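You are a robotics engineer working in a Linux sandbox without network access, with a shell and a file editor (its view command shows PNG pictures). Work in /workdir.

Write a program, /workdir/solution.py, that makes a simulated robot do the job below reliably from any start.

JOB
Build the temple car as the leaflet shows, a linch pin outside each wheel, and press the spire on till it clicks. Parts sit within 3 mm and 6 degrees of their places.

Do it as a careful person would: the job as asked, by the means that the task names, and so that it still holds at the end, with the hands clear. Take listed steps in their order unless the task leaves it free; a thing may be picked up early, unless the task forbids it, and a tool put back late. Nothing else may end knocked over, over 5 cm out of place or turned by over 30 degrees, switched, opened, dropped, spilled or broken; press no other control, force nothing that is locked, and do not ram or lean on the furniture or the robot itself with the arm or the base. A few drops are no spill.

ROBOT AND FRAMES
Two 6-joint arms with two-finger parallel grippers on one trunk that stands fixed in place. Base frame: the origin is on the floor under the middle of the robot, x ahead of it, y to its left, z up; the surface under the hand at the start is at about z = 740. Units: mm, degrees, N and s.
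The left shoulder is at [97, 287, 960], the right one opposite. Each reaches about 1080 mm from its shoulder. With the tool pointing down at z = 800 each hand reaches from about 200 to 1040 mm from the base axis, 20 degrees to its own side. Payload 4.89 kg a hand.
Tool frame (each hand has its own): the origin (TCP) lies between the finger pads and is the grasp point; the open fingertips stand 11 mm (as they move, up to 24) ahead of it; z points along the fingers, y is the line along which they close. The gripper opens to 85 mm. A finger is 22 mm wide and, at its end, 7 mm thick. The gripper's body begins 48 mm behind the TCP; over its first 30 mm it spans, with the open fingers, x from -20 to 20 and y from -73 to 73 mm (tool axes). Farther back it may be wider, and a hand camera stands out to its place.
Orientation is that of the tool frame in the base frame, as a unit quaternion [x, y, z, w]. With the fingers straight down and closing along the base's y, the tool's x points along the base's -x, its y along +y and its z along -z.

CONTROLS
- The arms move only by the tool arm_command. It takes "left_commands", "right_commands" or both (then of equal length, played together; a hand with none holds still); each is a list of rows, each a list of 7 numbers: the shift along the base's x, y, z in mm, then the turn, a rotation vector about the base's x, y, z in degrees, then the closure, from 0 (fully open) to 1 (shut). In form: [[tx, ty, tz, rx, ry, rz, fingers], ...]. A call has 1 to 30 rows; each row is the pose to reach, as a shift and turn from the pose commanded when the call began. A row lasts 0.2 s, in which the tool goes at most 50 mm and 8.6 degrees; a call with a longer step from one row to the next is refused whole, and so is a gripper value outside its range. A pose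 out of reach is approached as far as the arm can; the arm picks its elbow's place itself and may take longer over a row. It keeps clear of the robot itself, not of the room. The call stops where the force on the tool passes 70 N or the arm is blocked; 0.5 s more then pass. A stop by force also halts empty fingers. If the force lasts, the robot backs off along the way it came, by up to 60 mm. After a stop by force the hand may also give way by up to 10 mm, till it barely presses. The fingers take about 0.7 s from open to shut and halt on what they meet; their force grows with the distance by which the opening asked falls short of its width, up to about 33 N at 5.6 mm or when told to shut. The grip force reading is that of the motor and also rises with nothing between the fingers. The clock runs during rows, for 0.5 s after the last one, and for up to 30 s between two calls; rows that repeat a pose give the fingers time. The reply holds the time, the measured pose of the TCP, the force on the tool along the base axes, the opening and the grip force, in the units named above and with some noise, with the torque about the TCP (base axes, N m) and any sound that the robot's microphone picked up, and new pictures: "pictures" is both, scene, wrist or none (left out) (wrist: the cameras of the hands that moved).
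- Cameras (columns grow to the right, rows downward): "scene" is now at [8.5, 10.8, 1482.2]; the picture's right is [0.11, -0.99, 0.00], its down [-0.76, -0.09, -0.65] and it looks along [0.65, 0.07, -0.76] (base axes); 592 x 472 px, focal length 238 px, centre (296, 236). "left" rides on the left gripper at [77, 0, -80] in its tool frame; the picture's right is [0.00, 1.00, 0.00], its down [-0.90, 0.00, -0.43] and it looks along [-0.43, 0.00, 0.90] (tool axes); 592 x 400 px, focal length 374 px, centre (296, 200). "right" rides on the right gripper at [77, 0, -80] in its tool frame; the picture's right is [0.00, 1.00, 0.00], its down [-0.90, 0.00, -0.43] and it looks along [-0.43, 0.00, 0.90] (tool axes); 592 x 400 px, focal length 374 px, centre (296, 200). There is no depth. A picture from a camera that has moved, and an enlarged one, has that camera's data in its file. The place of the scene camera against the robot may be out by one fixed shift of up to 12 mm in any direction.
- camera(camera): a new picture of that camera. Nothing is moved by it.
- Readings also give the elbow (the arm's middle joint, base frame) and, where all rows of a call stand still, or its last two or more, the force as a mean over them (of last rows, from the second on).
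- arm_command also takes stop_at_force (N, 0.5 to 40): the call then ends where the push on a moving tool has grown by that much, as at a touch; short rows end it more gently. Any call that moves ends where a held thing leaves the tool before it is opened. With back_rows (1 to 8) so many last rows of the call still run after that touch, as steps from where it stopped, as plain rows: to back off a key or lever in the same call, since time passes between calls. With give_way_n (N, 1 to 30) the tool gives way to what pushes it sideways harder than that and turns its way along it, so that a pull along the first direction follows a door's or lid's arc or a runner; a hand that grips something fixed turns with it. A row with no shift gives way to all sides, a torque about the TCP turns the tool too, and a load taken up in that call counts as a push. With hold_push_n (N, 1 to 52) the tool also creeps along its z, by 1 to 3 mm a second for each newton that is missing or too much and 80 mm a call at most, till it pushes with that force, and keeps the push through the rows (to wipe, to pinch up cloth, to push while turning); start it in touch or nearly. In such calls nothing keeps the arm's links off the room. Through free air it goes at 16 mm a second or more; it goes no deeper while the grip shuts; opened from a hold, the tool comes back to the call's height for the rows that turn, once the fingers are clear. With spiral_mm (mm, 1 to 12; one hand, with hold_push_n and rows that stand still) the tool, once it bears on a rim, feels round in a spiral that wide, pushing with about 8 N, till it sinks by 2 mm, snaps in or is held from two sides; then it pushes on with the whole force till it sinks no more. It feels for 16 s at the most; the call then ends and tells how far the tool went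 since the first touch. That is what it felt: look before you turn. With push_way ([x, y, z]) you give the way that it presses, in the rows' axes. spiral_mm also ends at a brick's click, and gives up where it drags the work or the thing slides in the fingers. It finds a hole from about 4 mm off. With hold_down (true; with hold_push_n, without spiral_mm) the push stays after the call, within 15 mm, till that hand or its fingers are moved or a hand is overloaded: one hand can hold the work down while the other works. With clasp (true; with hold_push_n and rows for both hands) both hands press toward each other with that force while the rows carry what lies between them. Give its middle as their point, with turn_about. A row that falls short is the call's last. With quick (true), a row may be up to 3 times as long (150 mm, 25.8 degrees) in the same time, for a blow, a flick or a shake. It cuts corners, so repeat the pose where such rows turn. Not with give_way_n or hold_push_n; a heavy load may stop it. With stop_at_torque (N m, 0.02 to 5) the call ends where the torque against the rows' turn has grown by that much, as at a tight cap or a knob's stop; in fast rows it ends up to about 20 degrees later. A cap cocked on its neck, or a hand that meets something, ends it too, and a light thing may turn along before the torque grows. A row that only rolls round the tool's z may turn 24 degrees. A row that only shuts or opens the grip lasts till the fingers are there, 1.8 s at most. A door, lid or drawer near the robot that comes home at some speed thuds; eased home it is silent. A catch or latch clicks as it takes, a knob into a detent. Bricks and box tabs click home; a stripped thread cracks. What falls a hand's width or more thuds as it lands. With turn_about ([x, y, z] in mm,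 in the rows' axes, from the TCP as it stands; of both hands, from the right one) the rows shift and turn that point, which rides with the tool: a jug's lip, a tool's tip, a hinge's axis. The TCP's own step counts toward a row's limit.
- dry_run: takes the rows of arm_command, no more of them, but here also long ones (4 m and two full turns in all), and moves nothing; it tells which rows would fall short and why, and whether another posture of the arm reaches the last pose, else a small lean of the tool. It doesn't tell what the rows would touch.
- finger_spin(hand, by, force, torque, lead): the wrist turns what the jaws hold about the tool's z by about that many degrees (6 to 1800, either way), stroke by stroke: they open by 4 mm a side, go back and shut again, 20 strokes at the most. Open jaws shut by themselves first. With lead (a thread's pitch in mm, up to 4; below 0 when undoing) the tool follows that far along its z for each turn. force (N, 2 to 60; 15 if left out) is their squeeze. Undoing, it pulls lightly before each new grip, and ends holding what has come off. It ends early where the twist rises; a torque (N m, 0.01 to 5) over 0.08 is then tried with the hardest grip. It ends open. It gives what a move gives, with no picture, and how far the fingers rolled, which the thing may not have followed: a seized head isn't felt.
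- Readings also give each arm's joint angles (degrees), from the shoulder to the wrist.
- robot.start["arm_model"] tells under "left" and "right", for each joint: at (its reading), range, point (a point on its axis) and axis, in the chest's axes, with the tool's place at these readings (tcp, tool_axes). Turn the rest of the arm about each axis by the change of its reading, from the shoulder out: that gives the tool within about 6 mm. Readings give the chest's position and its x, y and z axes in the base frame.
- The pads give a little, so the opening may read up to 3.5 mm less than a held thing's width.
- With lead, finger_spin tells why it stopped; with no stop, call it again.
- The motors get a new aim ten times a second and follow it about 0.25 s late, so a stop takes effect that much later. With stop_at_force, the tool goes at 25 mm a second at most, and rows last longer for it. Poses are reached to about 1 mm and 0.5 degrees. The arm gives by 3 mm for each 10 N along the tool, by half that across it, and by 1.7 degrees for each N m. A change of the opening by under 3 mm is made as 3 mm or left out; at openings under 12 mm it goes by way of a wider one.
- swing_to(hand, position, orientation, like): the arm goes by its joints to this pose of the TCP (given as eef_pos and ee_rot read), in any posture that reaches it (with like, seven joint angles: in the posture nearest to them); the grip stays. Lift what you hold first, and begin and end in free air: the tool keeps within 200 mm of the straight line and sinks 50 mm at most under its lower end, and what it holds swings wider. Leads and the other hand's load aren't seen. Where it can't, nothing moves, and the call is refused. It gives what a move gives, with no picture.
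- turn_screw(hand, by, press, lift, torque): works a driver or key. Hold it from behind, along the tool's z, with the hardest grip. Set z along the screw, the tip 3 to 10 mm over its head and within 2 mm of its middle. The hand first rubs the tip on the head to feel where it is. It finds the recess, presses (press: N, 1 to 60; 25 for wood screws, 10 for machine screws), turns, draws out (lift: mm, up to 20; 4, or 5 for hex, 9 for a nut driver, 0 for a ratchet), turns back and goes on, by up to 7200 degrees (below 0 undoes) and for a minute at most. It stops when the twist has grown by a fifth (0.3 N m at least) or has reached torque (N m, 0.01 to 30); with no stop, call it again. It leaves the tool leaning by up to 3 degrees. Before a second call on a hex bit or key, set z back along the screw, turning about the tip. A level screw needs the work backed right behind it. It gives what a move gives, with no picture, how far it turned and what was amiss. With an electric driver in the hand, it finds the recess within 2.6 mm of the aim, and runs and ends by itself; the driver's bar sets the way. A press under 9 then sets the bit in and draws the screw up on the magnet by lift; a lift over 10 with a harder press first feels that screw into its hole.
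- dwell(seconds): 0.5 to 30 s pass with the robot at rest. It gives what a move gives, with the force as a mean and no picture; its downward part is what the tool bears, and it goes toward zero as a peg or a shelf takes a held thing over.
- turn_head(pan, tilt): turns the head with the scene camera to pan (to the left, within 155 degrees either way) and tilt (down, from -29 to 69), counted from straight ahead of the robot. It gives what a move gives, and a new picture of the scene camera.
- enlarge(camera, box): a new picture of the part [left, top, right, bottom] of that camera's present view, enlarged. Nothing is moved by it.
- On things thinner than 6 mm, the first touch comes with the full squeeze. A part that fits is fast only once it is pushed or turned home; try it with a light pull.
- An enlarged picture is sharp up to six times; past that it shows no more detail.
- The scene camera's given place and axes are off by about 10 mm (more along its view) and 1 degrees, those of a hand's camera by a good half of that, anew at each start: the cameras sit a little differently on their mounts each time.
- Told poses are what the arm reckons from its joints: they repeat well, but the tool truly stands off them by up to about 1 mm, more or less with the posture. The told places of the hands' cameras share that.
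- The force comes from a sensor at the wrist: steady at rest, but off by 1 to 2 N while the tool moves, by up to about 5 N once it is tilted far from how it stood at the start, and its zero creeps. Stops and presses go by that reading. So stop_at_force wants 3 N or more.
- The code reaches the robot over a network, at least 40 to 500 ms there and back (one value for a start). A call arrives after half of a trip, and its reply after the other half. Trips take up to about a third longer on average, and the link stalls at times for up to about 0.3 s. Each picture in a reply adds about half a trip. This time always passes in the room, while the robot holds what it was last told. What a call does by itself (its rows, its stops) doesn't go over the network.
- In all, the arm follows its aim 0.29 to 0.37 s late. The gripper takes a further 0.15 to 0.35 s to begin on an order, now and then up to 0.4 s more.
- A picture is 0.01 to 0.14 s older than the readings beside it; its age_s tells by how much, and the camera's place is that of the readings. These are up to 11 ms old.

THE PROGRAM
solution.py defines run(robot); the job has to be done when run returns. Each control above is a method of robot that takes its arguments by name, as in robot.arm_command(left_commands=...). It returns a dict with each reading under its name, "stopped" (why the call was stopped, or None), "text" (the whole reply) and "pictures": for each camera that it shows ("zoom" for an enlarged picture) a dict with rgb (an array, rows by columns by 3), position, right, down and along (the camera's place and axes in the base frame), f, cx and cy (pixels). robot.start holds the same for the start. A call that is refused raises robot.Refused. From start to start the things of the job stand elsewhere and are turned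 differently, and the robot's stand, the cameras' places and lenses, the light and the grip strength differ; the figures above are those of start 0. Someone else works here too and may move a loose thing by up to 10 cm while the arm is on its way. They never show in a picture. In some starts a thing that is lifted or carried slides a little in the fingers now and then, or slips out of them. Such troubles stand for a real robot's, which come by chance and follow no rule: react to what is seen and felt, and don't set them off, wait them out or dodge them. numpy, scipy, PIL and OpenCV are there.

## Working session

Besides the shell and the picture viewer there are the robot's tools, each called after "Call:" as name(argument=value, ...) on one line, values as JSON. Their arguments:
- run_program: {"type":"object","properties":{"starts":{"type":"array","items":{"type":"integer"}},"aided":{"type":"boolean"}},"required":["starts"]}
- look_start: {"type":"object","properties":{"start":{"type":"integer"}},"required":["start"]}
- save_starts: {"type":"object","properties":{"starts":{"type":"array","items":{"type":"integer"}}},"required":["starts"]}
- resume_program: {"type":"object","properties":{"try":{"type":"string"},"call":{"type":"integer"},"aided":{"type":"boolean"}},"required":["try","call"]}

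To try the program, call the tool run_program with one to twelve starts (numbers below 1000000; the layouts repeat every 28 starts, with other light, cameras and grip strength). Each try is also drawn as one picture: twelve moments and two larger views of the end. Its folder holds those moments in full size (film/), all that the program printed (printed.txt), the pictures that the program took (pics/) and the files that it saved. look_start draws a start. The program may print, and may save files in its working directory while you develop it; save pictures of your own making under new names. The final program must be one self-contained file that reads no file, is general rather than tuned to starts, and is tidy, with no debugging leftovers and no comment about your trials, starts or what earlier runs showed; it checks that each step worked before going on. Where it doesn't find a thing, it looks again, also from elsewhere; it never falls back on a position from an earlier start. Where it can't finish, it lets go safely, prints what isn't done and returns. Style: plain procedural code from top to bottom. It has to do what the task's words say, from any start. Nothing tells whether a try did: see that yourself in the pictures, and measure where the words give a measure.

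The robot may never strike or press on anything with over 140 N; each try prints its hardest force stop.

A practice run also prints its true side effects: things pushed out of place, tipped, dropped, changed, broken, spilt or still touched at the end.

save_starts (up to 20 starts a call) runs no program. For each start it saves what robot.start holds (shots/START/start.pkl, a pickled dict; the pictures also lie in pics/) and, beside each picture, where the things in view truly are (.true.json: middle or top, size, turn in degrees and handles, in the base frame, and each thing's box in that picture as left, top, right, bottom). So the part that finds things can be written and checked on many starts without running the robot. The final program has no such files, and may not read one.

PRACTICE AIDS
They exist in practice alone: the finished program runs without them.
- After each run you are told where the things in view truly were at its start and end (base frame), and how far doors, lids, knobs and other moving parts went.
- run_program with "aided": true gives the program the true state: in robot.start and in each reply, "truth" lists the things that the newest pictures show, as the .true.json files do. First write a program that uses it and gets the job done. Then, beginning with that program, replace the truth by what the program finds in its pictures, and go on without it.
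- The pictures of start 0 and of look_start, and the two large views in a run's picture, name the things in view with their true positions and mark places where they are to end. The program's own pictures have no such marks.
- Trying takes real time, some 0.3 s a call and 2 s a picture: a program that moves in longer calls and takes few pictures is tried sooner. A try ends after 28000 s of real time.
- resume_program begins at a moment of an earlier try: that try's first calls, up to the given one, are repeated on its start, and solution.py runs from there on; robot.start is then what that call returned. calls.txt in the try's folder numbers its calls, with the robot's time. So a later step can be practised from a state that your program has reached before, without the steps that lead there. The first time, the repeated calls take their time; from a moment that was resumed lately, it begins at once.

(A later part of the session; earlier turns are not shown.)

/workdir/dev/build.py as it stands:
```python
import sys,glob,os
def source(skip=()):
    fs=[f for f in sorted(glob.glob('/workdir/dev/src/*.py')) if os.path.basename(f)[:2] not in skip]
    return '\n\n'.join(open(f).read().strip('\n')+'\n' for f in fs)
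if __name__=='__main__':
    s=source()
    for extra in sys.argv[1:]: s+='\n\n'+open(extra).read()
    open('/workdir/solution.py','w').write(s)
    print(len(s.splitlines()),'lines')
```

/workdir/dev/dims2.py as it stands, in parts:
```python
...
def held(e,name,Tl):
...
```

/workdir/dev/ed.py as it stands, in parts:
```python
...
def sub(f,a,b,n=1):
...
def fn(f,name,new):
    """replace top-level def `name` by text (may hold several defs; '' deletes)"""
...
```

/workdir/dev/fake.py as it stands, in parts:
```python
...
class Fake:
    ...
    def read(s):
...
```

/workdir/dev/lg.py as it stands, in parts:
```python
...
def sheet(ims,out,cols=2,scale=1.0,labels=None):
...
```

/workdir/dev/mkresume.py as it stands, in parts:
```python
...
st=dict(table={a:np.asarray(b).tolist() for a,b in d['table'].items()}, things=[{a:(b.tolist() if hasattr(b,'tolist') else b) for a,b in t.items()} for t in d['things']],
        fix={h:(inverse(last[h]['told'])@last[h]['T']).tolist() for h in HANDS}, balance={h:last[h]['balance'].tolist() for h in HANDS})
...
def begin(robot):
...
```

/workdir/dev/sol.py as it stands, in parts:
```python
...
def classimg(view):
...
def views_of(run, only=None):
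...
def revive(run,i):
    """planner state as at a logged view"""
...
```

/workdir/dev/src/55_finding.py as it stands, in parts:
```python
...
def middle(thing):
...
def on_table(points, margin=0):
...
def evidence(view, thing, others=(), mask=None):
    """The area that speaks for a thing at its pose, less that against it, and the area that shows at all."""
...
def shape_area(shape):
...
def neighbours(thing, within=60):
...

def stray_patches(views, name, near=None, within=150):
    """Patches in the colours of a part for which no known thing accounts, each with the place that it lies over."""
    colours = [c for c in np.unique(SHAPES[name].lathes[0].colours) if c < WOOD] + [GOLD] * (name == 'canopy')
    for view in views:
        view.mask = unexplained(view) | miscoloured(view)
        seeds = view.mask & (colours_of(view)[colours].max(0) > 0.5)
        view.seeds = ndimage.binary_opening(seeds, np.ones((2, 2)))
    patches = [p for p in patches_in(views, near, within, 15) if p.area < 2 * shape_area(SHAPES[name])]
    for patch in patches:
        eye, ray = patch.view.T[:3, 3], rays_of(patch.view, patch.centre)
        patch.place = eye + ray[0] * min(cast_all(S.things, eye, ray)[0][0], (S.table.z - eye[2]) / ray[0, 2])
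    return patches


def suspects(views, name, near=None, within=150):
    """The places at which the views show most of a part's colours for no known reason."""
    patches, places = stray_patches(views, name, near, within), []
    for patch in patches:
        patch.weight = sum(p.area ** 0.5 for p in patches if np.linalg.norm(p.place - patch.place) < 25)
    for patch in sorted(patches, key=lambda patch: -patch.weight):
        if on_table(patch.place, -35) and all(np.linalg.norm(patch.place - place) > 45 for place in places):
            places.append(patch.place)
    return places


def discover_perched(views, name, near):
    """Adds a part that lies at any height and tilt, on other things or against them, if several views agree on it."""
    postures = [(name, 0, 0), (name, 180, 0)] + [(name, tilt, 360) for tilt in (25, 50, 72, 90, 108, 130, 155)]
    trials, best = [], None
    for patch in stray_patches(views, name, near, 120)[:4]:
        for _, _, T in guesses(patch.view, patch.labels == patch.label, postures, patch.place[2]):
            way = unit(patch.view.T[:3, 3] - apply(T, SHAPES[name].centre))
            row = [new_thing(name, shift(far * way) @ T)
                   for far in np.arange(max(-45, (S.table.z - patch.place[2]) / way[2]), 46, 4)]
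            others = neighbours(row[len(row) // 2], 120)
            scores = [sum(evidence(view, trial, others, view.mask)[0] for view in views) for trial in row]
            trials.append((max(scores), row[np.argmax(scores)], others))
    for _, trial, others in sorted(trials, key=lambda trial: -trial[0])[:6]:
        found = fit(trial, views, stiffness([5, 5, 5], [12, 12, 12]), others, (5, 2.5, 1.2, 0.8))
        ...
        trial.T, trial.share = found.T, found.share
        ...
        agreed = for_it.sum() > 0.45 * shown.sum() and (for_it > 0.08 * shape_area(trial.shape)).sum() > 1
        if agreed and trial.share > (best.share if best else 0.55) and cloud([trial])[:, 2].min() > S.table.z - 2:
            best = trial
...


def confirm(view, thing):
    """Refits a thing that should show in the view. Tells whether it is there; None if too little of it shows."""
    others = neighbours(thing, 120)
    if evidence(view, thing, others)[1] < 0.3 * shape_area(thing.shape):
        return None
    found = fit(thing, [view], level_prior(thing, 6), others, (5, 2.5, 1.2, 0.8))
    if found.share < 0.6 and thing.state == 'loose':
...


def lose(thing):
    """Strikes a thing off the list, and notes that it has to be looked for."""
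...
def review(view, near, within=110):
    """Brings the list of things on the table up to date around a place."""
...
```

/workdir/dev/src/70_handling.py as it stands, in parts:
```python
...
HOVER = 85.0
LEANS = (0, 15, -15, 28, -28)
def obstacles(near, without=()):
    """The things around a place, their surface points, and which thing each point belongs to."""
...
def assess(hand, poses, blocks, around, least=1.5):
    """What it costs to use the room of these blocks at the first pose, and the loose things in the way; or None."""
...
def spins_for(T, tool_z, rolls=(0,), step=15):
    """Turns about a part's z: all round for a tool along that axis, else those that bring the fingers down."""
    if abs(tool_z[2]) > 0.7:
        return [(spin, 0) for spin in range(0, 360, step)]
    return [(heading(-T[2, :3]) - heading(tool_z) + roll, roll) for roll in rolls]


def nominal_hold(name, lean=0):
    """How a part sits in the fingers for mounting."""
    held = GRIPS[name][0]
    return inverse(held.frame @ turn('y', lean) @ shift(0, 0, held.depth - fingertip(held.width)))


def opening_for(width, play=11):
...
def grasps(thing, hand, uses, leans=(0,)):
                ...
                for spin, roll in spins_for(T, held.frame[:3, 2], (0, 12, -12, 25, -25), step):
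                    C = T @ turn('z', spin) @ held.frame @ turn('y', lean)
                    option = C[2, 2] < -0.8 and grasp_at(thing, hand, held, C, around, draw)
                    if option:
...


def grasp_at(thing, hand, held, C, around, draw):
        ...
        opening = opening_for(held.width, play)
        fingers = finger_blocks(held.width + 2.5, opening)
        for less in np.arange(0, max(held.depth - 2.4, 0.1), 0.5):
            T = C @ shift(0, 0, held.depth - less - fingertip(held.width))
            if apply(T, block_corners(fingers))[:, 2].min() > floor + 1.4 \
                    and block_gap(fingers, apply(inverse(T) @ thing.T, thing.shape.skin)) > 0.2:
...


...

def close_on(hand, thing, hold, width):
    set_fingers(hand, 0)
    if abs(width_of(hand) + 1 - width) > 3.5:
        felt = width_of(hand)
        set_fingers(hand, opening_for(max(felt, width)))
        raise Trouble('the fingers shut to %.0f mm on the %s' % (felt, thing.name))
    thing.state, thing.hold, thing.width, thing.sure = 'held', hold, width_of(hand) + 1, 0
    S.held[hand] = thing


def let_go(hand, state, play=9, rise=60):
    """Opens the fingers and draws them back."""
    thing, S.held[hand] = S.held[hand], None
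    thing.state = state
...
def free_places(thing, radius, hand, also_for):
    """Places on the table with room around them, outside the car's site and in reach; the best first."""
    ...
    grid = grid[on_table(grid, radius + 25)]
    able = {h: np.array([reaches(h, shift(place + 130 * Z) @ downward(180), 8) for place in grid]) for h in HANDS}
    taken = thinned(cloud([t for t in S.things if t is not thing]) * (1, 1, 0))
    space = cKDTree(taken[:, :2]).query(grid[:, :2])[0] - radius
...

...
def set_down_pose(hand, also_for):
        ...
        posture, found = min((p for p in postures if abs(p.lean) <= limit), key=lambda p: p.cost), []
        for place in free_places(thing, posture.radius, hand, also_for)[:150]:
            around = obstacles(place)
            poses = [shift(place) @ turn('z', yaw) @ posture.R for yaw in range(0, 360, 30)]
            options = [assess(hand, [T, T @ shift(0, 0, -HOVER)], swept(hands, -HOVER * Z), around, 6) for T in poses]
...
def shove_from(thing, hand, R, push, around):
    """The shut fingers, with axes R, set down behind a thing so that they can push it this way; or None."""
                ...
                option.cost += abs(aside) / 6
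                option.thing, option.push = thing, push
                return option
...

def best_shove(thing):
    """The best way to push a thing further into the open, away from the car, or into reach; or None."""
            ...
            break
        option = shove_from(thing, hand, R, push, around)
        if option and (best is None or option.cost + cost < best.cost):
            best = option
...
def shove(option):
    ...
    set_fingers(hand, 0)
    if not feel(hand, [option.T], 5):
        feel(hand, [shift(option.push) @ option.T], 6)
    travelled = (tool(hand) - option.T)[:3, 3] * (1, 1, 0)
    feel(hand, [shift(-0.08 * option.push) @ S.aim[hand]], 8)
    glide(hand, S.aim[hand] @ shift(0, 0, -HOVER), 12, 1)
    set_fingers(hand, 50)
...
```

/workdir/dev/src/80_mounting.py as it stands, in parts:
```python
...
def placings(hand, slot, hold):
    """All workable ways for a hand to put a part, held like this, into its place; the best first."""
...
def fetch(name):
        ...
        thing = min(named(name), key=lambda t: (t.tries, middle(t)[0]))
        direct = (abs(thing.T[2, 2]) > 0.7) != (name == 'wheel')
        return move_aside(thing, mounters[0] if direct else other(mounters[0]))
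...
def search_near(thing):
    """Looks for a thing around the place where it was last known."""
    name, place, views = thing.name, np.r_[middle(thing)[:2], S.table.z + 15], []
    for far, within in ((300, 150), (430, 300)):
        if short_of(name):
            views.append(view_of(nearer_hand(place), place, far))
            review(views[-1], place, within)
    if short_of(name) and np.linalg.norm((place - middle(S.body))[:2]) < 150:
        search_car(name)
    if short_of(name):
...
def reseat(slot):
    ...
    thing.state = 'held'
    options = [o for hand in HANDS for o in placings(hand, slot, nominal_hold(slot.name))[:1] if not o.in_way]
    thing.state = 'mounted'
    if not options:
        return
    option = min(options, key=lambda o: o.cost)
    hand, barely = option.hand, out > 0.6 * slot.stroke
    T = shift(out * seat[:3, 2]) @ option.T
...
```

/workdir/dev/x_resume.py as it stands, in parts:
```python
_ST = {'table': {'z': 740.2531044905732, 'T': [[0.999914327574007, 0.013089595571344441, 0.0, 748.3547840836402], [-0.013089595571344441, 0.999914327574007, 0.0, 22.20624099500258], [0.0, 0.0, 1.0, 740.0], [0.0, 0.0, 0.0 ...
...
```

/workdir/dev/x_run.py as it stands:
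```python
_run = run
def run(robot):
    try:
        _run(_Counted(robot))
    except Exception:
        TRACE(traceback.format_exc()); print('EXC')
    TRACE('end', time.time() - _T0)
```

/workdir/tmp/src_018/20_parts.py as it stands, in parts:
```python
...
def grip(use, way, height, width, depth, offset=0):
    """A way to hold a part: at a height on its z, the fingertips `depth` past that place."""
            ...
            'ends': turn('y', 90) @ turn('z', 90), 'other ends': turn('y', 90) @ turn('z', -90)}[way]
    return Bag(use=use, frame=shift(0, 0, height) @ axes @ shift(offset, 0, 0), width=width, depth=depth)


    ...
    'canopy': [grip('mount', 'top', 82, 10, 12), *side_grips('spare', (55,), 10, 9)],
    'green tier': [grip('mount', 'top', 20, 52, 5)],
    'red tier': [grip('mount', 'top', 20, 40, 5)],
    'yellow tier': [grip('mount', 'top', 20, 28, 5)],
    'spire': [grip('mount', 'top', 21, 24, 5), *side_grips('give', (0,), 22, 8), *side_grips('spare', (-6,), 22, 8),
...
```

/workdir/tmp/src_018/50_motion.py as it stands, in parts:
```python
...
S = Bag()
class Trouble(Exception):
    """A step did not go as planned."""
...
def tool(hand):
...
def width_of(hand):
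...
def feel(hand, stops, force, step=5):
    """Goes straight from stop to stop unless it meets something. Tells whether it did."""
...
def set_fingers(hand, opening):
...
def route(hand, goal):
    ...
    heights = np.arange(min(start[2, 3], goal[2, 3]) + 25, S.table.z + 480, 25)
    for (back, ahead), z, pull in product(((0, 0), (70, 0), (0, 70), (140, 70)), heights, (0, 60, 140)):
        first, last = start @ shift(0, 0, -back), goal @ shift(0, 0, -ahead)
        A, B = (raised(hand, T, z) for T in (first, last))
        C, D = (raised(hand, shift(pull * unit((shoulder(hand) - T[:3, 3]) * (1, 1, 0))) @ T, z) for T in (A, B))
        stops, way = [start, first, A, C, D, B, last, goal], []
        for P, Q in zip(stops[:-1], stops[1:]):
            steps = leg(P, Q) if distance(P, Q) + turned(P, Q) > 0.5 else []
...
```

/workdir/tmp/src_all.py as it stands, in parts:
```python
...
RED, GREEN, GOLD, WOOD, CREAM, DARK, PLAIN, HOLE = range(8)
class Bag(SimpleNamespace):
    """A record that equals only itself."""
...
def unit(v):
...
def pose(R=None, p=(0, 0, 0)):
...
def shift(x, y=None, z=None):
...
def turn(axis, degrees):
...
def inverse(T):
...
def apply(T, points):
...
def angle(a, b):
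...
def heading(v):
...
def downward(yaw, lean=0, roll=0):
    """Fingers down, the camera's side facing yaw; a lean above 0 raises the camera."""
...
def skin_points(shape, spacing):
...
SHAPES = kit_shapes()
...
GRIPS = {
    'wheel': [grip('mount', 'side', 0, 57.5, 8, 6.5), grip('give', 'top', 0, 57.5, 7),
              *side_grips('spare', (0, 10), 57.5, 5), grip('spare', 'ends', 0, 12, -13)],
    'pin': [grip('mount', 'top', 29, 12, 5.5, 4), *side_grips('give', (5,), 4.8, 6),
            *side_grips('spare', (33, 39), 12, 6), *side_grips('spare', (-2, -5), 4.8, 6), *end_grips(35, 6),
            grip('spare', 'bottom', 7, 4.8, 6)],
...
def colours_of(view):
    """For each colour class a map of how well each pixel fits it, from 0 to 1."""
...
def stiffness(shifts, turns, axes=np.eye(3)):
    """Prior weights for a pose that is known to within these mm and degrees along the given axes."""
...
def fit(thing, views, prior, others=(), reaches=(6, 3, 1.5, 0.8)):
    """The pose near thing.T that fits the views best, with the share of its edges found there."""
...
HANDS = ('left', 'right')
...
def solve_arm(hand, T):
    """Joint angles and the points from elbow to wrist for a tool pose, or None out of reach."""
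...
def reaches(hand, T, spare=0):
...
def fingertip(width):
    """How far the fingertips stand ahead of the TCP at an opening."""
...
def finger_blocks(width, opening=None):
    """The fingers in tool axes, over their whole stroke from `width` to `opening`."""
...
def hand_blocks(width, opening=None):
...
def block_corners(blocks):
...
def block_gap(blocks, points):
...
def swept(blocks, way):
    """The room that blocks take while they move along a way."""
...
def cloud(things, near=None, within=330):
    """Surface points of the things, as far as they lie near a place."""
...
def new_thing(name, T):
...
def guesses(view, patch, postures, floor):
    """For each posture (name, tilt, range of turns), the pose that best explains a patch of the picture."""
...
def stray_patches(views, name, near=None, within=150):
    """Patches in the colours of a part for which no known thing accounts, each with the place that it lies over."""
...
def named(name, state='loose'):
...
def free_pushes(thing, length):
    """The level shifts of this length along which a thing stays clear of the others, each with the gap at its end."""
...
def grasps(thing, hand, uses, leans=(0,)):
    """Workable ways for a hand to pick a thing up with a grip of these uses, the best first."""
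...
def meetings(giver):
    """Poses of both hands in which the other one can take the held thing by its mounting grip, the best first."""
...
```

```bash
cd /workdir/dev; cp -r src ../tmp/src_020; cat ed.py; cat > /tmp/a.py <<'E'
from ed import *
P='20_parts.py'
sub(P,'''    return Bag(use=use, frame=shift(0, 0, height) @ axes @ shift(offset, 0, 0), width=width, depth=depth)
''','''    return Bag(use=use, frame=shift(0, 0, height) @ axes, offset=offset, width=width, depth=depth)


def rim_grip(radius, aside=0):
    """The way to hold a tier that lies upside down: across its rim, off the middle if that is too wide."""
    return Bag(use='give', frame=shift(-aside, 0, 1.5) @ turn('y', 25), offset=-11.2 * (aside > 0),
               width=2 * np.sqrt(radius ** 2 - aside ** 2), depth=8)


def contact(held, lean):
    """The tool's axes, at the middle of the pads' touch, for a grip that leans by this much."""
    return held.frame @ turn('y', lean) @ shift(held.offset, 0, 0)
''')
sub(P,"""    'green tier': [grip('mount', 'top', 20, 52, 5)],
    'red tier': [grip('mount', 'top', 20, 40, 5)],
    'yellow tier': [grip('mount', 'top', 20, 28, 5)],""","""    'green tier': [grip('mount', 'top', 20, 52, 5), rim_grip(46, 21)],
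    'red tier': [grip('mount', 'top', 20, 40, 5), rim_grip(37)],
    'yellow tier': [grip('mount', 'top', 20, 28, 5), rim_grip(28)],""")
H='70_handling.py'
sub(H,"return inverse(held.frame @ turn('y', lean) @ shift(0, 0, held.depth - fingertip(held.width)))","return inverse(contact(held, lean) @ shift(0, 0, held.depth - fingertip(held.width)))")
sub(H,"C = T @ turn('z', spin) @ held.frame @ turn('y', lean)","C = T @ turn('z', spin) @ contact(held, lean)")
fn(H,'close_on','''def close_on(hand, thing, hold, width):
    """Shuts the fingers on a thing; on a wide one at first only a little, so that a miss wedges nothing."""
    least = width - 8 if width > 20 else 0
    set_fingers(hand, least)
    felt = width_of(hand)
    if abs(felt + 1 - width) > 3.5:
        set_fingers(hand, opening_for(max(felt, width)))
        if felt < least + 1 and thing.state == 'loose' and thing.tries > 1:
            lose(thing)
        raise Trouble('the fingers shut to %.0f mm on the %s' % (felt, thing.name))
    thing.state, thing.hold, thing.width, thing.sure = 'held', hold, felt + 1, 0
    S.held[hand], S.opening[hand] = thing, 0.0
''')
sub(H,"""    able = {h: np.array([reaches(h, shift(place + 130 * Z) @ downward(180), 8) for place in grid]) for h in HANDS}
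""","""    able = {h: np.array([all(reaches(h, shift(place + z * Z) @ downward(180), 8) for z in (130, 20)[:1 + (h != hand)])
                         for place in grid]) for h in HANDS}
""")
sub(H,"""        for place in free_places(thing, posture.radius, hand, also_for)[:150]:
            around = obstacles(place)
""","""        for place in free_places(thing, posture.radius, hand, also_for)[:400]:
            if any(np.linalg.norm((T[:3, 3] - place)[:2]) < 35 for T in found):
                continue
            around = obstacles(place)
""")
sub(H,"""def best_shove(thing):""","""def roll_from(thing, hand, R, push, around):
    \"\"\"The shut fingers, with axes R, set down on top of a round thing so that they can roll it this way; or None.\"\"\"
    own, way = cloud([thing]), unit(push)
    if abs(thing.T[2, 2]) > 0.3 or abs(thing.T[:3, 2] @ way) > 0.4 or abs(R[:3, 0] @ way) < 0.999:
        return None
    crest = own[own[:, 2] > own[:, 2].max() - 0.3].mean(0)
    for overlap in (19, 13, 7):
        T, stroke = shift(crest + (11 - overlap) * way) @ R @ shift(0, 0, -fingertip(0)), 2 * (overlap - 2) * way
        blocks = swept(swept(hand_blocks(0), -HOVER * Z), stroke @ R[:3, :3])
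        option = assess(hand, [T, T @ shift(0, 0, -HOVER), shift(stroke) @ T], blocks, around)
        if option:
            option.cost += 1 - 0.5 * 12 / (1 + max(1.5, option.gap))
            option.thing, option.push, option.rolls = thing, stroke, True
            return option
    return None


def best_shove(thing):""")
sub(H,"option.thing, option.push = thing, push","option.thing, option.push, option.rolls = thing, push, False")
sub(H,"option = shove_from(thing, hand, R, push, around)\n","option = shove_from(thing, hand, R, push, around) or roll_from(thing, hand, R, push, around)\n")
sub(H,"""    if not feel(hand, [option.T], 5):
        feel(hand, [shift(option.push) @ option.T], 6)
    travelled = (tool(hand) - option.T)[:3, 3] * (1, 1, 0)
    feel(hand, [shift(-0.08 * option.push) @ S.aim[hand]], 8)
""","""    if option.rolls:
        feel(hand, [shift(0, 0, 4) @ option.T], 4) or feel(hand, [shift(0, 0, -2.5) @ option.T], 3, 1.5)
        feel(hand, [shift(option.push - 0.5 * Z) @ S.aim[hand]], 10, 2)
    elif not feel(hand, [option.T], 5):
        feel(hand, [shift(option.push) @ option.T], 6)
        feel(hand, [shift(-0.08 * option.push) @ S.aim[hand]], 8)
    travelled = (tool(hand) - option.T)[:3, 3] * (1, 1, 0) / (1 + option.rolls)
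""")
M='80_mounting.py'
sub(M,"direct = (abs(thing.T[2, 2]) > 0.7) != (name == 'wheel')","direct = abs(thing.T[2, 2]) < 0.7 if name == 'wheel' else thing.T[2, 2] > 0.7")
sub(M,"""    options = [o for hand in HANDS for o in placings(hand, slot, nominal_hold(slot.name))[:1] if not o.in_way]
    thing.state = 'mounted'
    if not options:
        return
    option = min(options, key=lambda o: o.cost)
""","""    options = [(o.cost + abs(lean) / 7, o) for hand, lean in product(HANDS, LEANS)
               for o in placings(hand, slot, nominal_hold(slot.name, lean))[:1] if not o.in_way]
    thing.state = 'mounted'
    if not options:
        return
    option = min(options, key=lambda pair: pair[0])[1]
""")
sub(M,"""    name, place, views = thing.name, np.r_[middle(thing)[:2], S.table.z + 15], []
""","""    name, place, views, known = thing.name, np.r_[middle(thing)[:2], S.table.z + 15], [], list(S.things)
""")
sub(M,"""            review(views[-1], place, within)
""","""            review(views[-1], place, within)
            S.things = [t for t in S.things if t in known or t.name != name or t.share > 0.5]
""")
F='55_finding.py'
sub(F,"""    if evidence(view, thing, others)[1] < 0.3 * shape_area(thing.shape):
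        return None
""","""    for_it, shown = evidence(view, thing, others)
    if shown < 0.3 * shape_area(thing.shape) and (shown < 150 or for_it > -0.3 * shown):
        return None
""")
W='50_motion.py'
sub(W,"""    for (back, ahead), z, pull in product(((0, 0), (70, 0), (0, 70), (140, 70)), heights, (0, 60, 140)):
""","""    offsets, cautions = ((0, 0), (70, 0), (0, 70), (140, 70)), (True, False) if S.held[hand] else (False,)
    for over_table, (back, ahead), z, pull in product(cautions, offsets, heights, (0, 60, 140)):
""")
sub(W,"""        stops, way = [start, first, A, C, D, B, last, goal], []
""","""        if over_table and pull and not on_table(np.array([C[:3, 3], D[:3, 3]]), 30).all():
            continue
        stops, way = [start, first, A, C, D, B, last, goal], []
""")
E
python3 - < /tmp/a.py; export OMP_NUM_THREADS=1; cat > /tmp/b.py <<'E'
from sol import *
TRACE=print
for i in (43,62,65):
    v=revive('020_start62',i)
    t=[t for t in named('wheel') if abs(middle(t)[0]-874)<3][0]
    print(i,evidence(v,t,neighbours(t,120)),confirm(v,t))
E
python3 - < /tmp/b.py
```

```text
import re,sys
def sub(f,a,b,n=1):
    p='/workdir/dev/src/'+f; s=open(p).read()
    assert s.count(a)>=1,(f,a)
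    assert n==0 or s.count(a)==n,(f,a,s.count(a))
    open(p,'w').write(s.replace(a,b))
def fn(f,name,new):
    """replace top-level def `name` by text (may hold several defs; '' deletes)"""
    p='/workdir/dev/src/'+f; s=open(p).read()
    m=re.search(r'^def %s\(.*?(?=^\S|\Z)'%name,s,re.S|re.M); 
    m=re.search(r'^def %s\([^\n]*\n(?:(?:[ \t]+[^\n]*)?\n?)*'%name,s,re.M); assert m,name
    s=s[:m.start()]+(new.strip('\n')+'\n\n\n' if new else '')+s[m.end():]
    open(p,'w').write(s.rstrip('\n')+'\n')
43 [-534.37107814  991.64561013] False
62 [-534.63296358  995.32100202] False
65 [-1107.92250858  1131.88040362] False
```

```bash
cd /workdir/dev; export OMP_NUM_THREADS=1; cat > /tmp/b.py <<'E'
from sol import *
import time
TRACE=lambda *a: print(*[round(x,2) if isinstance(x,float) else x for x in a])
v=revive('020_start57',71)
V=views_of('020_start57',[69,70,71]); close=[V[i] for i in (69,70,71)]
place=np.array([655.,-42,740])
print([(round(p.area),p.place.round()) for p in stray_patches(close,'pin',place,120)])
ims=[]
for w in close:
    m=colours_of(w); ims.append((w.rgb*(0.3+0.7*w.mask[...,None])).astype(np.uint8))
ims.append(classimg(close[2]))
sheet(ims,'/workdir/tmp/v.png',2,0.8,[69,70,71,0])
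v=revive('020_start65',133); S.used_places=[]
t=[t for t in named('pin')][0]; print(middle(t))
t0=time.time()
print([(h,round(o.cost,1),round(o.gap,1),o.lean,o.grip.offset,o.grip.width) for h in HANDS for o in grasps(t,h,('mount','give','spare'),LEANS)[:2]])
for k in range(3):
    t.tries=k; o=best_shove(t); print(o and (o.hand,o.push.round(),o.rolls,round(o.cost,1),o.gap,angle(o.T[:3,2],-Z)),time.time()-t0)
v=revive('020_start63',175); t=named('red tier')[0]; print(middle(t),t.T[2,2])
for name in ('red tier','yellow tier','green tier'):
    t.name=name; t.shape=SHAPES[name]
    for h in HANDS:
        O=grasps(t,h,('give',)); print(name,h,len(O),O and (O[0].cost,O[0].opening,O[0].gap))
        if O:
            t.hold=O[0].hold; t.width=O[0].grip.width; S.held[h]=t
            try: m=meetings(h); print('   meeting',m.giver[:3,3].round(),m.giver[:3,2].round(2),m.taker[:3,2].round(2))
            except Trouble as e: print('   ',e)
            S.held[h]=None
E
python3 - < /tmp/b.py
```

```text
[(58, array([649., -38., 740.]))]
[897.09136041 -11.42615604 745.78074115]
[]
('right', array([-11., -42.,   0.]), False, np.float64(1.4), np.float64(2.9737786919589455), np.float64(24.99999999999999)) 14.371103763580322
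('left', array([ 0., 43.,  0.]), False, np.float64(4.4), np.float64(1.5670920018586403), np.float64(25.000000000000004)) 27.230674028396606
('right', array([-22., -37.,   0.]), False, np.float64(0.1), np.float64(4.37351710799915), np.float64(24.99999999999999)) 36.61360692977905
[587.82088008 283.65944422 751.39956331] -0.999999999999883
red tier left 23 (np.float64(0.3729179986091525), np.float64(85.0), np.float64(40.0))
    there is no room to hand the red tier over
red tier right 13 (np.float64(0.8194620911779977), np.float64(85.0), np.float64(35.17333516780144))
    there is no room to hand the red tier over
yellow tier left 23 (np.float64(0.373312559973894), np.float64(67.0), np.float64(40.0))
    there is no room to hand the yellow tier over
yellow tier right 13 (np.float64(0.7726894905348104), np.float64(67.0), np.float64(40.0))
    there is no room to hand the yellow tier over
green tier left 23 (np.float64(0.48588249284018764), 85.2, np.float64(34.1662677650586))
    there is no room to hand the green tier over
green tier right 11 (np.float64(0.7744322808679796), 85.2, np.float64(34.73410223773199))
    there is no room to hand the green tier over
```

View /workdir/tmp/v.png

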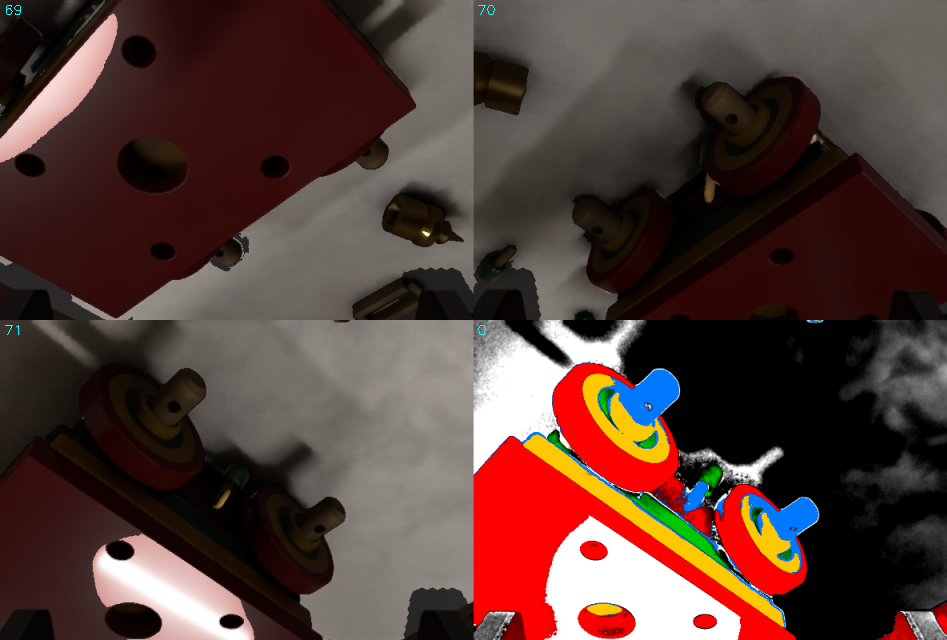

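```bash
cd /workdir/dev; export OMP_NUM_THREADS=1; cat > /tmp/a.py <<'E'
from ed import *
F='55_finding.py'
sub(F,'''def stray_patches(views, name, near=None, within=150):
    """Patches in the colours of a part for which no known thing accounts, each with the place that it lies over."""
    colours = [c for c in np.unique(SHAPES[name].lathes[0].colours) if c < WOOD] + [GOLD] * (name == 'canopy')
''','''def bright_colours(name):
    return [c for c in np.unique(SHAPES[name].lathes[0].colours) if c < WOOD] + [GOLD] * (name == 'canopy')


def stray_patches(views, name, colours, near, within):
    """Patches in the colours of a part for which no known thing accounts, each with the place that it lies over."""
''')
sub(F,"patches, places = stray_patches(views, name, near, within), []","patches, places = stray_patches(views, name, bright_colours(name), near, within), []")
sub(F,"for patch in stray_patches(views, name, near, 120)[:4]:","for patch in stray_patches(views, name, bright_colours(name) + [WOOD] * (name == 'pin'), near, 120)[:4]:")
E
python3 - < /tmp/a.py; cat > /tmp/b.py <<'E'
from sol import *
import time
TRACE=lambda *a: print(*[round(x,2) if isinstance(x,float) else x for x in a])
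v=revive('020_start57',71)
V=views_of('020_start57',[69,70,71]); close=[V[i] for i in (69,70,71)]
place=np.array([655.,-42,740])
print([(round(p.area),p.place.round()) for p in stray_patches(close,'pin',[GREEN,WOOD],place,120)])
discover_perched(close,'pin',place)
print([ (t['name'],t['centre'],t.get('tilt')) for t in close[2].truth if 'pin' in t['name']])
v=revive('020_start65',133); S.used_places=[]
t=[t for t in named('pin')][0]; around=obstacles(middle(t),[t]); L=named('leaflet','fixed')[0]; print(apply(inverse(L.T),middle(t)))
for push,gap in free_pushes(t,43):
    R=downward(heading(push)); o=[roll_from(t,h,downward(heading(push)+y),push,around) for h in HANDS for y in (0,180)]
    print(push.round(),round(gap),[x and (round(x.cost,1),round(x.gap,1),np.linalg.norm(x.push).round()) for x in o])
v=revive('020_start63',175); t=named('red tier')[0]
o=grasps(t,'left',('give',))[0]; t.hold=o.hold; t.width=74
held=GRIPS[t.name][0]; opening=opening_for(held.width,14)
giving = swept(hand_blocks(t.width - 1, opening_for(t.width)), -50 * Z); taking = swept(hand_blocks(held.width, opening), -60 * Z)
giver_skin = skin_points(Bag(lathes=[], blocks=giving), 3)
across = heading(apply(inverse(t.hold), Y) - inverse(t.hold)[:3, 3])
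for spin in range(0,360,90):
    part=t.hold@turn('z',across+spin); M=part@inverse(nominal_hold(t.name)); print(spin,block_gap(taking, apply(inverse(M), giver_skin)),M[:3,2].round(2))
    down, over = unit(Z + M[:3, 2]), unit(Z - M[:3, 2])
    for yaw in (0,25,-25,45,-45):
        level = np.c_[-Y, -Z, X]
        G = pose(turn('z', yaw)[:3, :3] @ level @ np.c_[over, down, np.cross(over, down)].T)
        G = shift(np.array([650,0,920]) - apply(G @ t.hold, t.shape.centre)) @ G
        if spin==0: print('  ',yaw,[a and a.joints.round() for a in (solve_arm('left',G),solve_arm('right',G@M))])
E
python3 - < /tmp/b.py
```

```text
[(174, array([737., -50., 740.])), (112, array([743., -29., 740.])), (74, array([664., -34., 762.])), (58, array([649., -38., 740.])), (56, array([743., -47., 740.])), (34, array([657., -34., 762.])), (31, array([639., -52., 740.])), (16, array([608., -16., 759.]))]
[('linch pin', [658.0, -39.0, 758.0], 160), ('linch pin', [824.0, 4.0, 746.0], 90)]
[  -9.09582516 -160.21871338    1.45800156]
[ 0. 43.  0.] 11 [None, None, None, None]
[-11.  42.   0.] 21 [None, None, None, None]
[-21.  37.   0.] 30 [None, None, None, None]
[-30.  30.   0.] 38 [None, None, None, None]
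[-37.  21.   0.] 40 [None, None, None, None]
[-42.  11.   0.] 40 [None, None, None, None]
[-43.   0.   0.] 40 [None, None, None, None]
[-42. -11.   0.] 40 [None, None, None, None]
[-37. -22.   0.] 36 [None, None, None, None]
[-30. -30.   0.] 28 [None, None, None, None]
[-22. -37.   0.] 19 [None, None, None, None]
[-11. -42.   0.] 8 [None, None, None, None]
0 28.365084632831955 [ 0.42  0.   -0.91]
   0 [array([  3.,  42., 104., 161.,  13., -76.]), array([   2.,   41.,  105.,  157.,   13., -169.])]
   25 [array([  7.,  48., 110., 225.,  34., -19.]), array([  4.,  47.,  71.,  60.,  24., 119.])]
   -25 [array([   5.,   48.,   72.,   62.,   24., -150.]), array([   6.,   47.,  111.,  225.,   33., -110.])]
   45 [array([ 14.,  47., 115., 238.,  60.,  -7.]), array([  7.,  63.,  38.,  31.,  39., 106.])]
   -45 [array([   8.,   63.,   40.,   33.,   39., -164.]), array([ 14.,  46., 116., 238.,  59., -98.])]
90 2.811833449617392 [ 0.42  0.   -0.91]
180 28.365084632831945 [ 0.42  0.   -0.91]
270 2.811833449617382 [ 0.42 -0.   -0.91]
```

```bash
cd /workdir/dev; export OMP_NUM_THREADS=1; cat > /tmp/a.py <<'E'
from ed import *
P='20_parts.py'; H='70_handling.py'
sub(P,'''frame=shift(0, 0, height) @ axes, offset=offset, width=width, depth=depth)''','''frame=shift(0, 0, height) @ axes, offset=offset, width=width, depth=depth, slant=37)''')
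fn(P,'rim_grip','''def rim_grip(width):
    """The way to hold a tier that lies upside down: aslant across its rim, so that the other hand can turn it over."""
    return Bag(use='give', frame=shift(0, 0, 1.5) @ turn('y', 55), offset=0, width=width, depth=8, slant=60)
''')
sub(P,", rim_grip(46, 21)]","]"); sub(P,"rim_grip(37)","rim_grip(74)"); sub(P,"rim_grip(28)","rim_grip(56)")
sub(H,"option = C[2, 2] < -0.8 and grasp_at","option = angle(C[:3, 2], -Z) < held.slant and grasp_at")
sub(H,"    if abs(tool_z[2]) > 0.7:\n","    if abs(tool_z[2]) > 0.5:\n")
fn(H,'roll_from','')
sub(H,"option.thing, option.push, option.rolls = thing, push, False","option.thing, option.push = thing, push")
sub(H," or roll_from(thing, hand, R, push, around)\n","\n")
sub(H,"""    if option.rolls:
        feel(hand, [shift(0, 0, 4) @ option.T], 4) or feel(hand, [shift(0, 0, -2.5) @ option.T], 3, 1.5)
        feel(hand, [shift(option.push - 0.5 * Z) @ S.aim[hand]], 10, 2)
    elif not feel(hand, [option.T], 5):
        feel(hand, [shift(option.push) @ option.T], 6)
        feel(hand, [shift(-0.08 * option.push) @ S.aim[hand]], 8)
    travelled = (tool(hand) - option.T)[:3, 3] * (1, 1, 0) / (1 + option.rolls)
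""","""    if not feel(hand, [option.T], 5):
        feel(hand, [shift(option.push) @ option.T], 6)
    travelled = (tool(hand) - option.T)[:3, 3] * (1, 1, 0)
    feel(hand, [shift(-0.08 * option.push) @ S.aim[hand]], 8)
""")
E
python3 - < /tmp/a.py; cat > /tmp/b.py <<'E'
from sol import *
import time
TRACE=lambda *a: print(*[round(x,2) if isinstance(x,float) else x for x in a])
v=revive('020_start57',71)
V=views_of('020_start57',[69,70,71]); close=[V[i] for i in (69,70,71)]
place=np.array([655.,-42,740]); name='pin'
postures = [(name, 0, 0), (name, 180, 0)] + [(name, tilt, 360) for tilt in (25, 50, 72, 90, 108, 130, 155)]
for p in stray_patches(close,'pin',[GREEN,WOOD],place,120):
    print(round(p.area),p.place.round(),[(round(g[0]),round(angle(g[2][:3,2],Z))) for g in guesses(p.view,p.labels==p.label,postures,p.place[2])])
for yaw in range(0,360,45):
    t=new_thing('pin',shift(658,-39,758)@turn('z',yaw)@turn('y',160)@shift(0,0,-17.5)); o=neighbours(t,120)
    f=fit(t,close,stiffness([5,5,5],[12,12,12]),o,(5,2.5,1.2,.8))
    print(yaw,middle(f).round(),round(angle(f.T[:3,2],Z)),round(f.share,2),f.count,[evidence(w,f,o,w.mask).round() for w in close],[evidence(w,f,o).round() for w in close])
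v=revive('020_start63',175); t=named('red tier')[0]; print(middle(t),t.T[2,2])
for name in ('red tier','yellow tier'):
    t.name=name; t.shape=SHAPES[name]
    for h in HANDS:
        O=grasps(t,h,('give',)); print(name,h,len(O),O and (O[0].cost,O[0].opening,O[0].gap,O[0].T[:3,2], apply(O[0].T,block_corners(hand_blocks(85)))[:,2].min()))
        if O:
            t.hold=O[0].hold; t.width=O[0].grip.width; S.held[h]=t
            try: m=meetings(h); print('   meeting',m.giver[:3,3].round(),m.giver[:3,2].round(2),m.taker[:3,2].round(2))
            except Trouble as e: print('   ',e)
            S.held[h]=None
E
python3 - < /tmp/b.py
```

```text
174 [737. -50. 740.] [(28, 108), (26, 90), (25, 130), (23, 72), (17, 155)]
112 [743. -29. 740.] [(17, 155)]
74 [664. -34. 762.] [(56, 155), (56, 90), (54, 108), (52, 25), (49, 180), (46, 130)]
58 [649. -38. 740.] [(30, 50), (26, 25)]
56 [743. -47. 740.] []
34 [657. -34. 762.] []
31 [639. -52. 740.] []
16 [608. -16. 759.] []
0 [660. -40. 756.] 159 0.18 99 [array([0., 0.]), array([16., 69.]), array([ 11., 119.])] [array([0., 0.]), array([19., 92.]), array([ 32., 233.])]
45 [660. -38. 751.] 176 0.23 132 [array([0., 0.]), array([20., 57.]), array([ 15., 130.])] [array([0., 0.]), array([25., 63.]), array([ 41., 204.])]
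90 [658. -38. 758.] 163 0.45 130 [array([0., 0.]), array([53., 65.]), array([ 44., 102.])] [array([0., 0.]), array([56., 68.]), array([ 83., 184.])]
135 [658. -39. 758.] 163 0.48 133 [array([0., 0.]), array([54., 80.]), array([ 56., 126.])] [array([0., 0.]), array([56., 87.]), array([ 94., 205.])]
180 [658. -39. 758.] 163 0.47 135 [array([0., 0.]), array([54., 81.]), array([ 58., 113.])] [array([0., 0.]), array([55., 85.]), array([ 95., 192.])]
225 [658. -41. 758.] 154 0.38 164 [array([0., 0.]), array([ 51., 155.]), array([ 57., 175.])] [array([0., 0.]), array([ 60., 173.]), array([ 95., 231.])]
270 [658. -41. 758.] 154 0.38 164 [array([0., 0.]), array([ 48., 147.]), array([ 54., 173.])] [array([0., 0.]), array([ 59., 162.]), array([ 98., 234.])]
315 [658. -41. 758.] 155 0.38 162 [array([0., 0.]), array([ 51., 144.]), array([ 53., 171.])] [array([0., 0.]), array([ 59., 157.]), array([ 92., 230.])]
[587.82088008 283.65944422 751.39956331] -0.999999999999883
red tier left 18 (np.float64(1.0700158949811973), 85, np.float64(40.0), array([-0.70940649, -0.40957637, -0.57357618]), np.float64(750.4842628046189))
   meeting [687. 164. 918.] [-0.37 -0.8  -0.46] [ 0.37  0.8  -0.46]
red tier right 11 (np.float64(1.4937922643384476), 85, np.float64(25.617838904253322), array([ 8.19151993e-01, -1.84561743e-07, -5.73576509e-01]), np.float64(750.4842586013351))
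   meeting [797. -44. 873.] [-0.37  0.8  -0.46] [ 0.37 -0.8  -0.46]
yellow tier left 18 (np.float64(1.0560289566107113), 67, np.float64(40.0), array([-0.79124014, -0.21201251, -0.57357626]), np.float64(753.2215421096495))
   meeting [688. 168. 920.] [-0.37 -0.8  -0.46] [ 0.37  0.8  -0.46]
yellow tier right 11 (np.float64(1.4556045698260167), 67, np.float64(28.084049345542315), array([ 8.19151993e-01, -1.84561743e-07, -5.73576509e-01]), np.float64(753.2215421895982))
   meeting [798. -48. 875.] [-0.37  0.8  -0.46] [ 0.37 -0.8  -0.46]
```

```bash
cd /workdir/dev; export OMP_NUM_THREADS=1; cat > /tmp/a.py <<'E'
from ed import *
H='70_handling.py'
sub(H,"""        fingers = finger_blocks(held.width + 2.5, opening)
""","""        fingers, corners = finger_blocks(held.width + 2.5, opening), block_corners(hand_blocks(held.width + 2.5, opening))
""")
sub(H,"if apply(T, block_corners(fingers))[:, 2].min() > floor + 1.4","if apply(T, corners)[:, 2].min() > floor + 1.4")
sub('55_finding.py',"(best.share if best else 0.55)","(best.share if best else 0.42)")
E
python3 - < /tmp/a.py; cat > /tmp/b.py <<'E'
import sol
from sol import *
sol.TRACE=lambda *a: print(*[round(x,2) if isinstance(x,float) else x for x in a])
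v=revive('020_start57',71)
V=views_of('020_start57',[69,70,71]); close=[V[i] for i in (69,70,71)]
discover_perched(close,'pin',np.array([655.,-42,740]))
print(S.things[-1].name, middle(S.things[-1]))
E
python3 - < /tmp/b.py; cat mkresume.py; grep -n -e 'FORCED DROP red' -e 'v17[234] ' ../runs/020_start63/log.txt | cut -c1-110 | head; grep -e 'v132 ' ../runs/020_start65/log.txt | cut -c1-100 | tail -2;  grep -e 'v6[345] ' ../runs/020_start57/log.txt | cut -c1-100 | grep -v -e score -e confirm| head -5
```

```text
perched pin [658. -41. 758.] tilt 154.54 share 0.39 164 for [ 0. 51. 55.] of [  0. 143. 160.]
perched pin [658. -39. 758.] tilt 162.72 share 0.46 136 for [ 0. 54. 55.] of [  0.  88. 127.]
perched pin [662. -36. 771.] tilt 19.95 share 0.8 49 for [ 0. 29.  5.] of [ 0. 50. 27.]
perched pin [652. -45. 765.] tilt 117.93 share 0.29 134 for [ 0. 50. 19.] of [  0. 127.  76.]
perched pin [662. -36. 771.] tilt 92.2 share 0.45 66 for [ 0. 51. 18.] of [ 0. 51. 18.]
perched pin [658. -39. 758.] tilt 162.42 share 0.48 139 for [ 0. 57. 57.] of [  0.  88. 111.]
pin [657.95680914 -38.80384724 758.15628391]
"""mkresume.py RUN VIEW [lost-name x y]: writes x_resume.py, which restores the planner state of a logged view"""
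import sys, pickle, base64
from sol import *
run, k = sys.argv[1], int(sys.argv[2])
ds=[]; f=open(f'/workdir/runs/{run}/views.pkl','rb')
for _ in range(k+1): d=pickle.load(f); d['png']=None; ds.append(d)
last={d['hand']:d for d in ds}
st=dict(table={a:np.asarray(b).tolist() for a,b in d['table'].items()}, things=[{a:(b.tolist() if hasattr(b,'tolist') else b) for a,b in t.items()} for t in d['things']],
        fix={h:(inverse(last[h]['told'])@last[h]['T']).tolist() for h in HANDS}, balance={h:last[h]['balance'].tolist() for h in HANDS})
open('x_resume.py','w').write('_ST = '+repr(st)+'''
_begin = begin
def begin(robot):
    robot.start = dict(robot.start); robot.start['pictures'] = {h: robot.camera(camera=h)['pictures'][h] for h in HANDS}
    _begin(robot)
    S.table = Bag(**{a: np.array(b) if isinstance(b, list) else b for a, b in _ST['table'].items()})
    for d in _ST['things']:
        t = new_thing(d['name'], np.array(d['T'])); t.state = d['state']; t.share = 0.8
        if t.state == 'held':
            S.lost.append(t); continue
        S.things.append(t)
        if t.state == 'mounted':
            t.seat = np.array(d['seat']); s = min((s for s in S.slots if s.name == t.name), key=lambda s: distance(s.seat, t.seat)); s.part, s.seen, s.felt = t, True, True
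    S.body = named('body', 'base')[0]; S.ready, S.surveys = True, 1; S.inspected = {'pin'} if S.slots[4].part or S.slots[6].part else set()
    for h in HANDS: S.fix[h], S.balance[h], S.calibrated[h] = np.array(_ST['fix'][h]), np.array(_ST['balance'][h], np.float32), True
_steps = [0]; _next = next_step
def next_step():
    _steps[0] += 1
    return _steps[0] > STEPS or _next()
'''.replace('STEPS', sys.argv[3] if len(sys.argv)>3 else '999'))
629:1198.3 c505 v171 FORCED DROP red tier [569.  87. 965.] from car 194
631:1206.0 c507 v172 seek [0. 0. 0.] 0.0 0.57
632:1206.0 c507 v172 car body 0.78 58 moved [ 0.91 -1.72  0.01] 0.11
633:1206.0 c507 v172 car canopy 0.82 170 moved [-0.54  0.81 -0.03] 0.35
634:1206.0 c507 v172 == step red tier
635:1209.6 c509 v173 confirm pillar rack [560.3 180.1 745.4] moved [0.2 0.  0. ] agree 0.97 share 1.0 52
636:1209.6 c509 v173 confirm wheel rack [536.   99.7 743.4] moved [-0.4 -0.8 -0. ] agree 0.73 share 0.71 70
637:1209.6 c509 v173 confirm wheel rack [636.2 101.  743.4] moved [-1.5  0.5 -0. ] agree 0.61 share 0.69 74
638:1211.8 c511 v174 confirm pillar rack [560.6 179.9 745.4] moved [ 0.3 -0.3 -0. ] agree 0.98 share 1.0 41
639:1211.8 c511 v174 confirm pin rack [750.2 105.7 749.9] moved [-1.5  0.1 -0. ] agree 0.9 share 0.83 102
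 994.4 c396 v132 == step pin
 994.4 c396 v132 move aside pin [897. -11. 746.] 1
 423.8 c175 v63 seek [0. 0. 0.] 0.0 0.91
 423.8 c175 v63 car body 0.97 472 moved [-0.29 -0.19 -0.1 ] 0.04
 423.8 c175 v63 == step pin
 426.4 c177 v64 -> None
 428.6 c179 v65 -> None
```

```bash
cd /workdir/dev; export OMP_NUM_THREADS=1; python3 - <<'E'
s=open('mkresume.py').read()
a=s.index("run, k = sys.argv[1]"); b=s.index("open('x_resume.py'")
body=s[a:b]
new='''STS=[]
for spec in sys.argv[1:]:
    run,k,steps=spec.split(':'); k=int(k)
'''+''.join('    '+l+'\n' for l in body.split('\n')[1:] if l)+'''    st.update(clock=d['clock'],steps=int(steps)); STS.append(st)
'''
s=s[:a]+new+s[b:]
s=s.replace("'_ST = '+repr(st)","'_STS = '+repr(STS)").replace("def begin(robot):\n","def begin(robot):\n    global _ST\n    _ST = min(_STS, key=lambda s: abs(s['clock'] - robot.start['clock']))\n").replace("> STEPS or","> _ST['steps'] or").replace(""".replace('STEPS', sys.argv[3] if len(sys.argv)>3 else '999')""","")
s=s.replace("RUN VIEW [lost-name x y]","RUN:VIEW:STEPS ...")
open('mkresume.py','w').write(s)
E
python3 mkresume.py 020_start57:62:9 020_start65:132:9 020_start63:174:2 020_start62:72:8 && python3 build.py x_trace.py x_run.py x_resume.py; grep -e 'v72 ' ../runs/020_start62/log.txt | tail -1 | cut -c1-60
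```

```text
2778 lines
 556.9 c220 v72 move aside wheel [ 730. -240.  751.] 2
```

Call:
resume_program(try="020_start63", call=511)

```text
start 63: the program ran to its end; ended at 1248 s after 11 calls; force stops 0; side effects: none; picture: runs/021_start63/film.png
truly, at the start (base frame, mm): car body middle [702.0, -5.0, 779.0], turned 90.0 degrees; car wheel middle [487.0, -179.0, 768.0], turned -147.0 degrees; linch pin middle [633.0, 229.0, 746.0], turned 13.0 degrees; car pillar middle [530.0, 180.0, 787.0], turned -90.0 degrees; car wheel middle [827.0, 336.0, 768.0], turned 97.0 degrees; linch pin middle [589.0, 33.0, 746.0], turned -123.0 degrees; car pillar middle [590.0, 180.0, 787.0], turned -90.0 degrees; car wheel middle [534.0, -29.0, 768.0], turned -30.0 degrees; linch pin middle [746.0, -176.0, 746.0], turned 111.0 degrees; car pillar middle [530.0, -380.0, 787.0], turned -90.0 degrees; car wheel middle [610.0, -192.0, 768.0], turned -53.0 degrees; linch pin middle [704.0, -347.0, 746.0], turned 63.0 degrees; car pillar middle [590.0, -380.0, 787.0], turned -90.0 degrees; little brass urn middle [530.0, -248.0, 765.0], turned -21.0 degrees; car canopy middle [782.0, 214.0, 795.0], turned -30.0 degrees; green roof tier middle [532.0, -527.0, 752.0], turned 99.0 degrees
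truly, at the end (base frame, mm): 
Not done: red tier not mounted; yellow tier not mounted; spire not mounted; spire not clicked
```

Call:
resume_program(try="020_start65", call=396)

```text
start 65: the program ran to its end; ended at 1282 s after 124 calls; force stops 0; side effects: none; picture: runs/022_start65/film.png
truly, at the start (base frame, mm): car body middle [757.0, -9.0, 779.0], turned 103.0 degrees; car wheel middle [830.0, 306.0, 768.0], turned -178.0 degrees; linch pin middle [815.0, 118.0, 746.0], turned 83.0 degrees; car pillar middle [580.0, 280.0, 787.0], turned -90.0 degrees; car wheel middle [691.0, 238.0, 768.0], turned -131.0 degrees; linch pin middle [739.0, 181.0, 746.0], turned 116.0 degrees; car pillar middle [640.0, 280.0, 787.0], turned -90.0 degrees; car wheel middle [752.0, -243.0, 768.0], turned 5.0 degrees; linch pin middle [685.0, -295.0, 746.0], turned 127.0 degrees; car pillar middle [580.0, -280.0, 787.0], turned -90.0 degrees; car wheel middle [755.0, -405.0, 768.0], turned -52.0 degrees; linch pin middle [619.0, -204.0, 747.0], turned 52.0 degrees; car pillar middle [640.0, -280.0, 787.0], turned -90.0 degrees; little brass urn middle [554.0, 110.0, 765.0], turned -177.0 degrees; car canopy middle [787.0, 421.0, 795.0], turned 51.0 degrees; green roof tier middle [607.0, -380.0, 752.0], turned 96.0 degrees
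truly, at the end (base frame, mm): car body middle [718.0, 11.0, 779.0], turned 103.0 degrees; car wheel middle [661.0, 55.0, 771.0], turned 103.0 degrees; linch pin middle [780.0, -53.0, 777.0], turned 178.0 degrees; car pillar middle [696.0, -27.0, 853.0], turned -122.0 degrees; car wheel middle [750.0, 77.0, 771.0], turned 103.0 degrees; linch pin middle [657.0, 74.0, 777.0], turned -2.0 degrees; car pillar middle [681.0, 34.0, 853.0], turned -107.0 degrees; car wheel middle [776.0, -34.0, 771.0], turned 103.0 degrees; linch pin middle [691.0, -74.0, 777.0], turned -62.0 degrees; car pillar middle [741.0, 48.0, 853.0], turned -77.0 degrees; car wheel middle [686.0, -54.0, 771.0], turned 103.0 degrees; linch pin middle [746.0, 95.0, 777.0], turned -91.0 degrees; car pillar middle [755.0, -12.0, 853.0], turned -62.0 degrees; little brass urn middle [719.0, 11.0, 831.0], turned -179.0 degrees; car canopy middle [787.0, 421.0, 795.0], turned 51.0 degrees; green roof tier middle [607.0, -380.0, 752.0], turned 96.0 degrees
Not done: canopy not mounted; green tier not mounted; red tier not mounted; yellow tier not mounted; spire not mounted; spire not clicked
```

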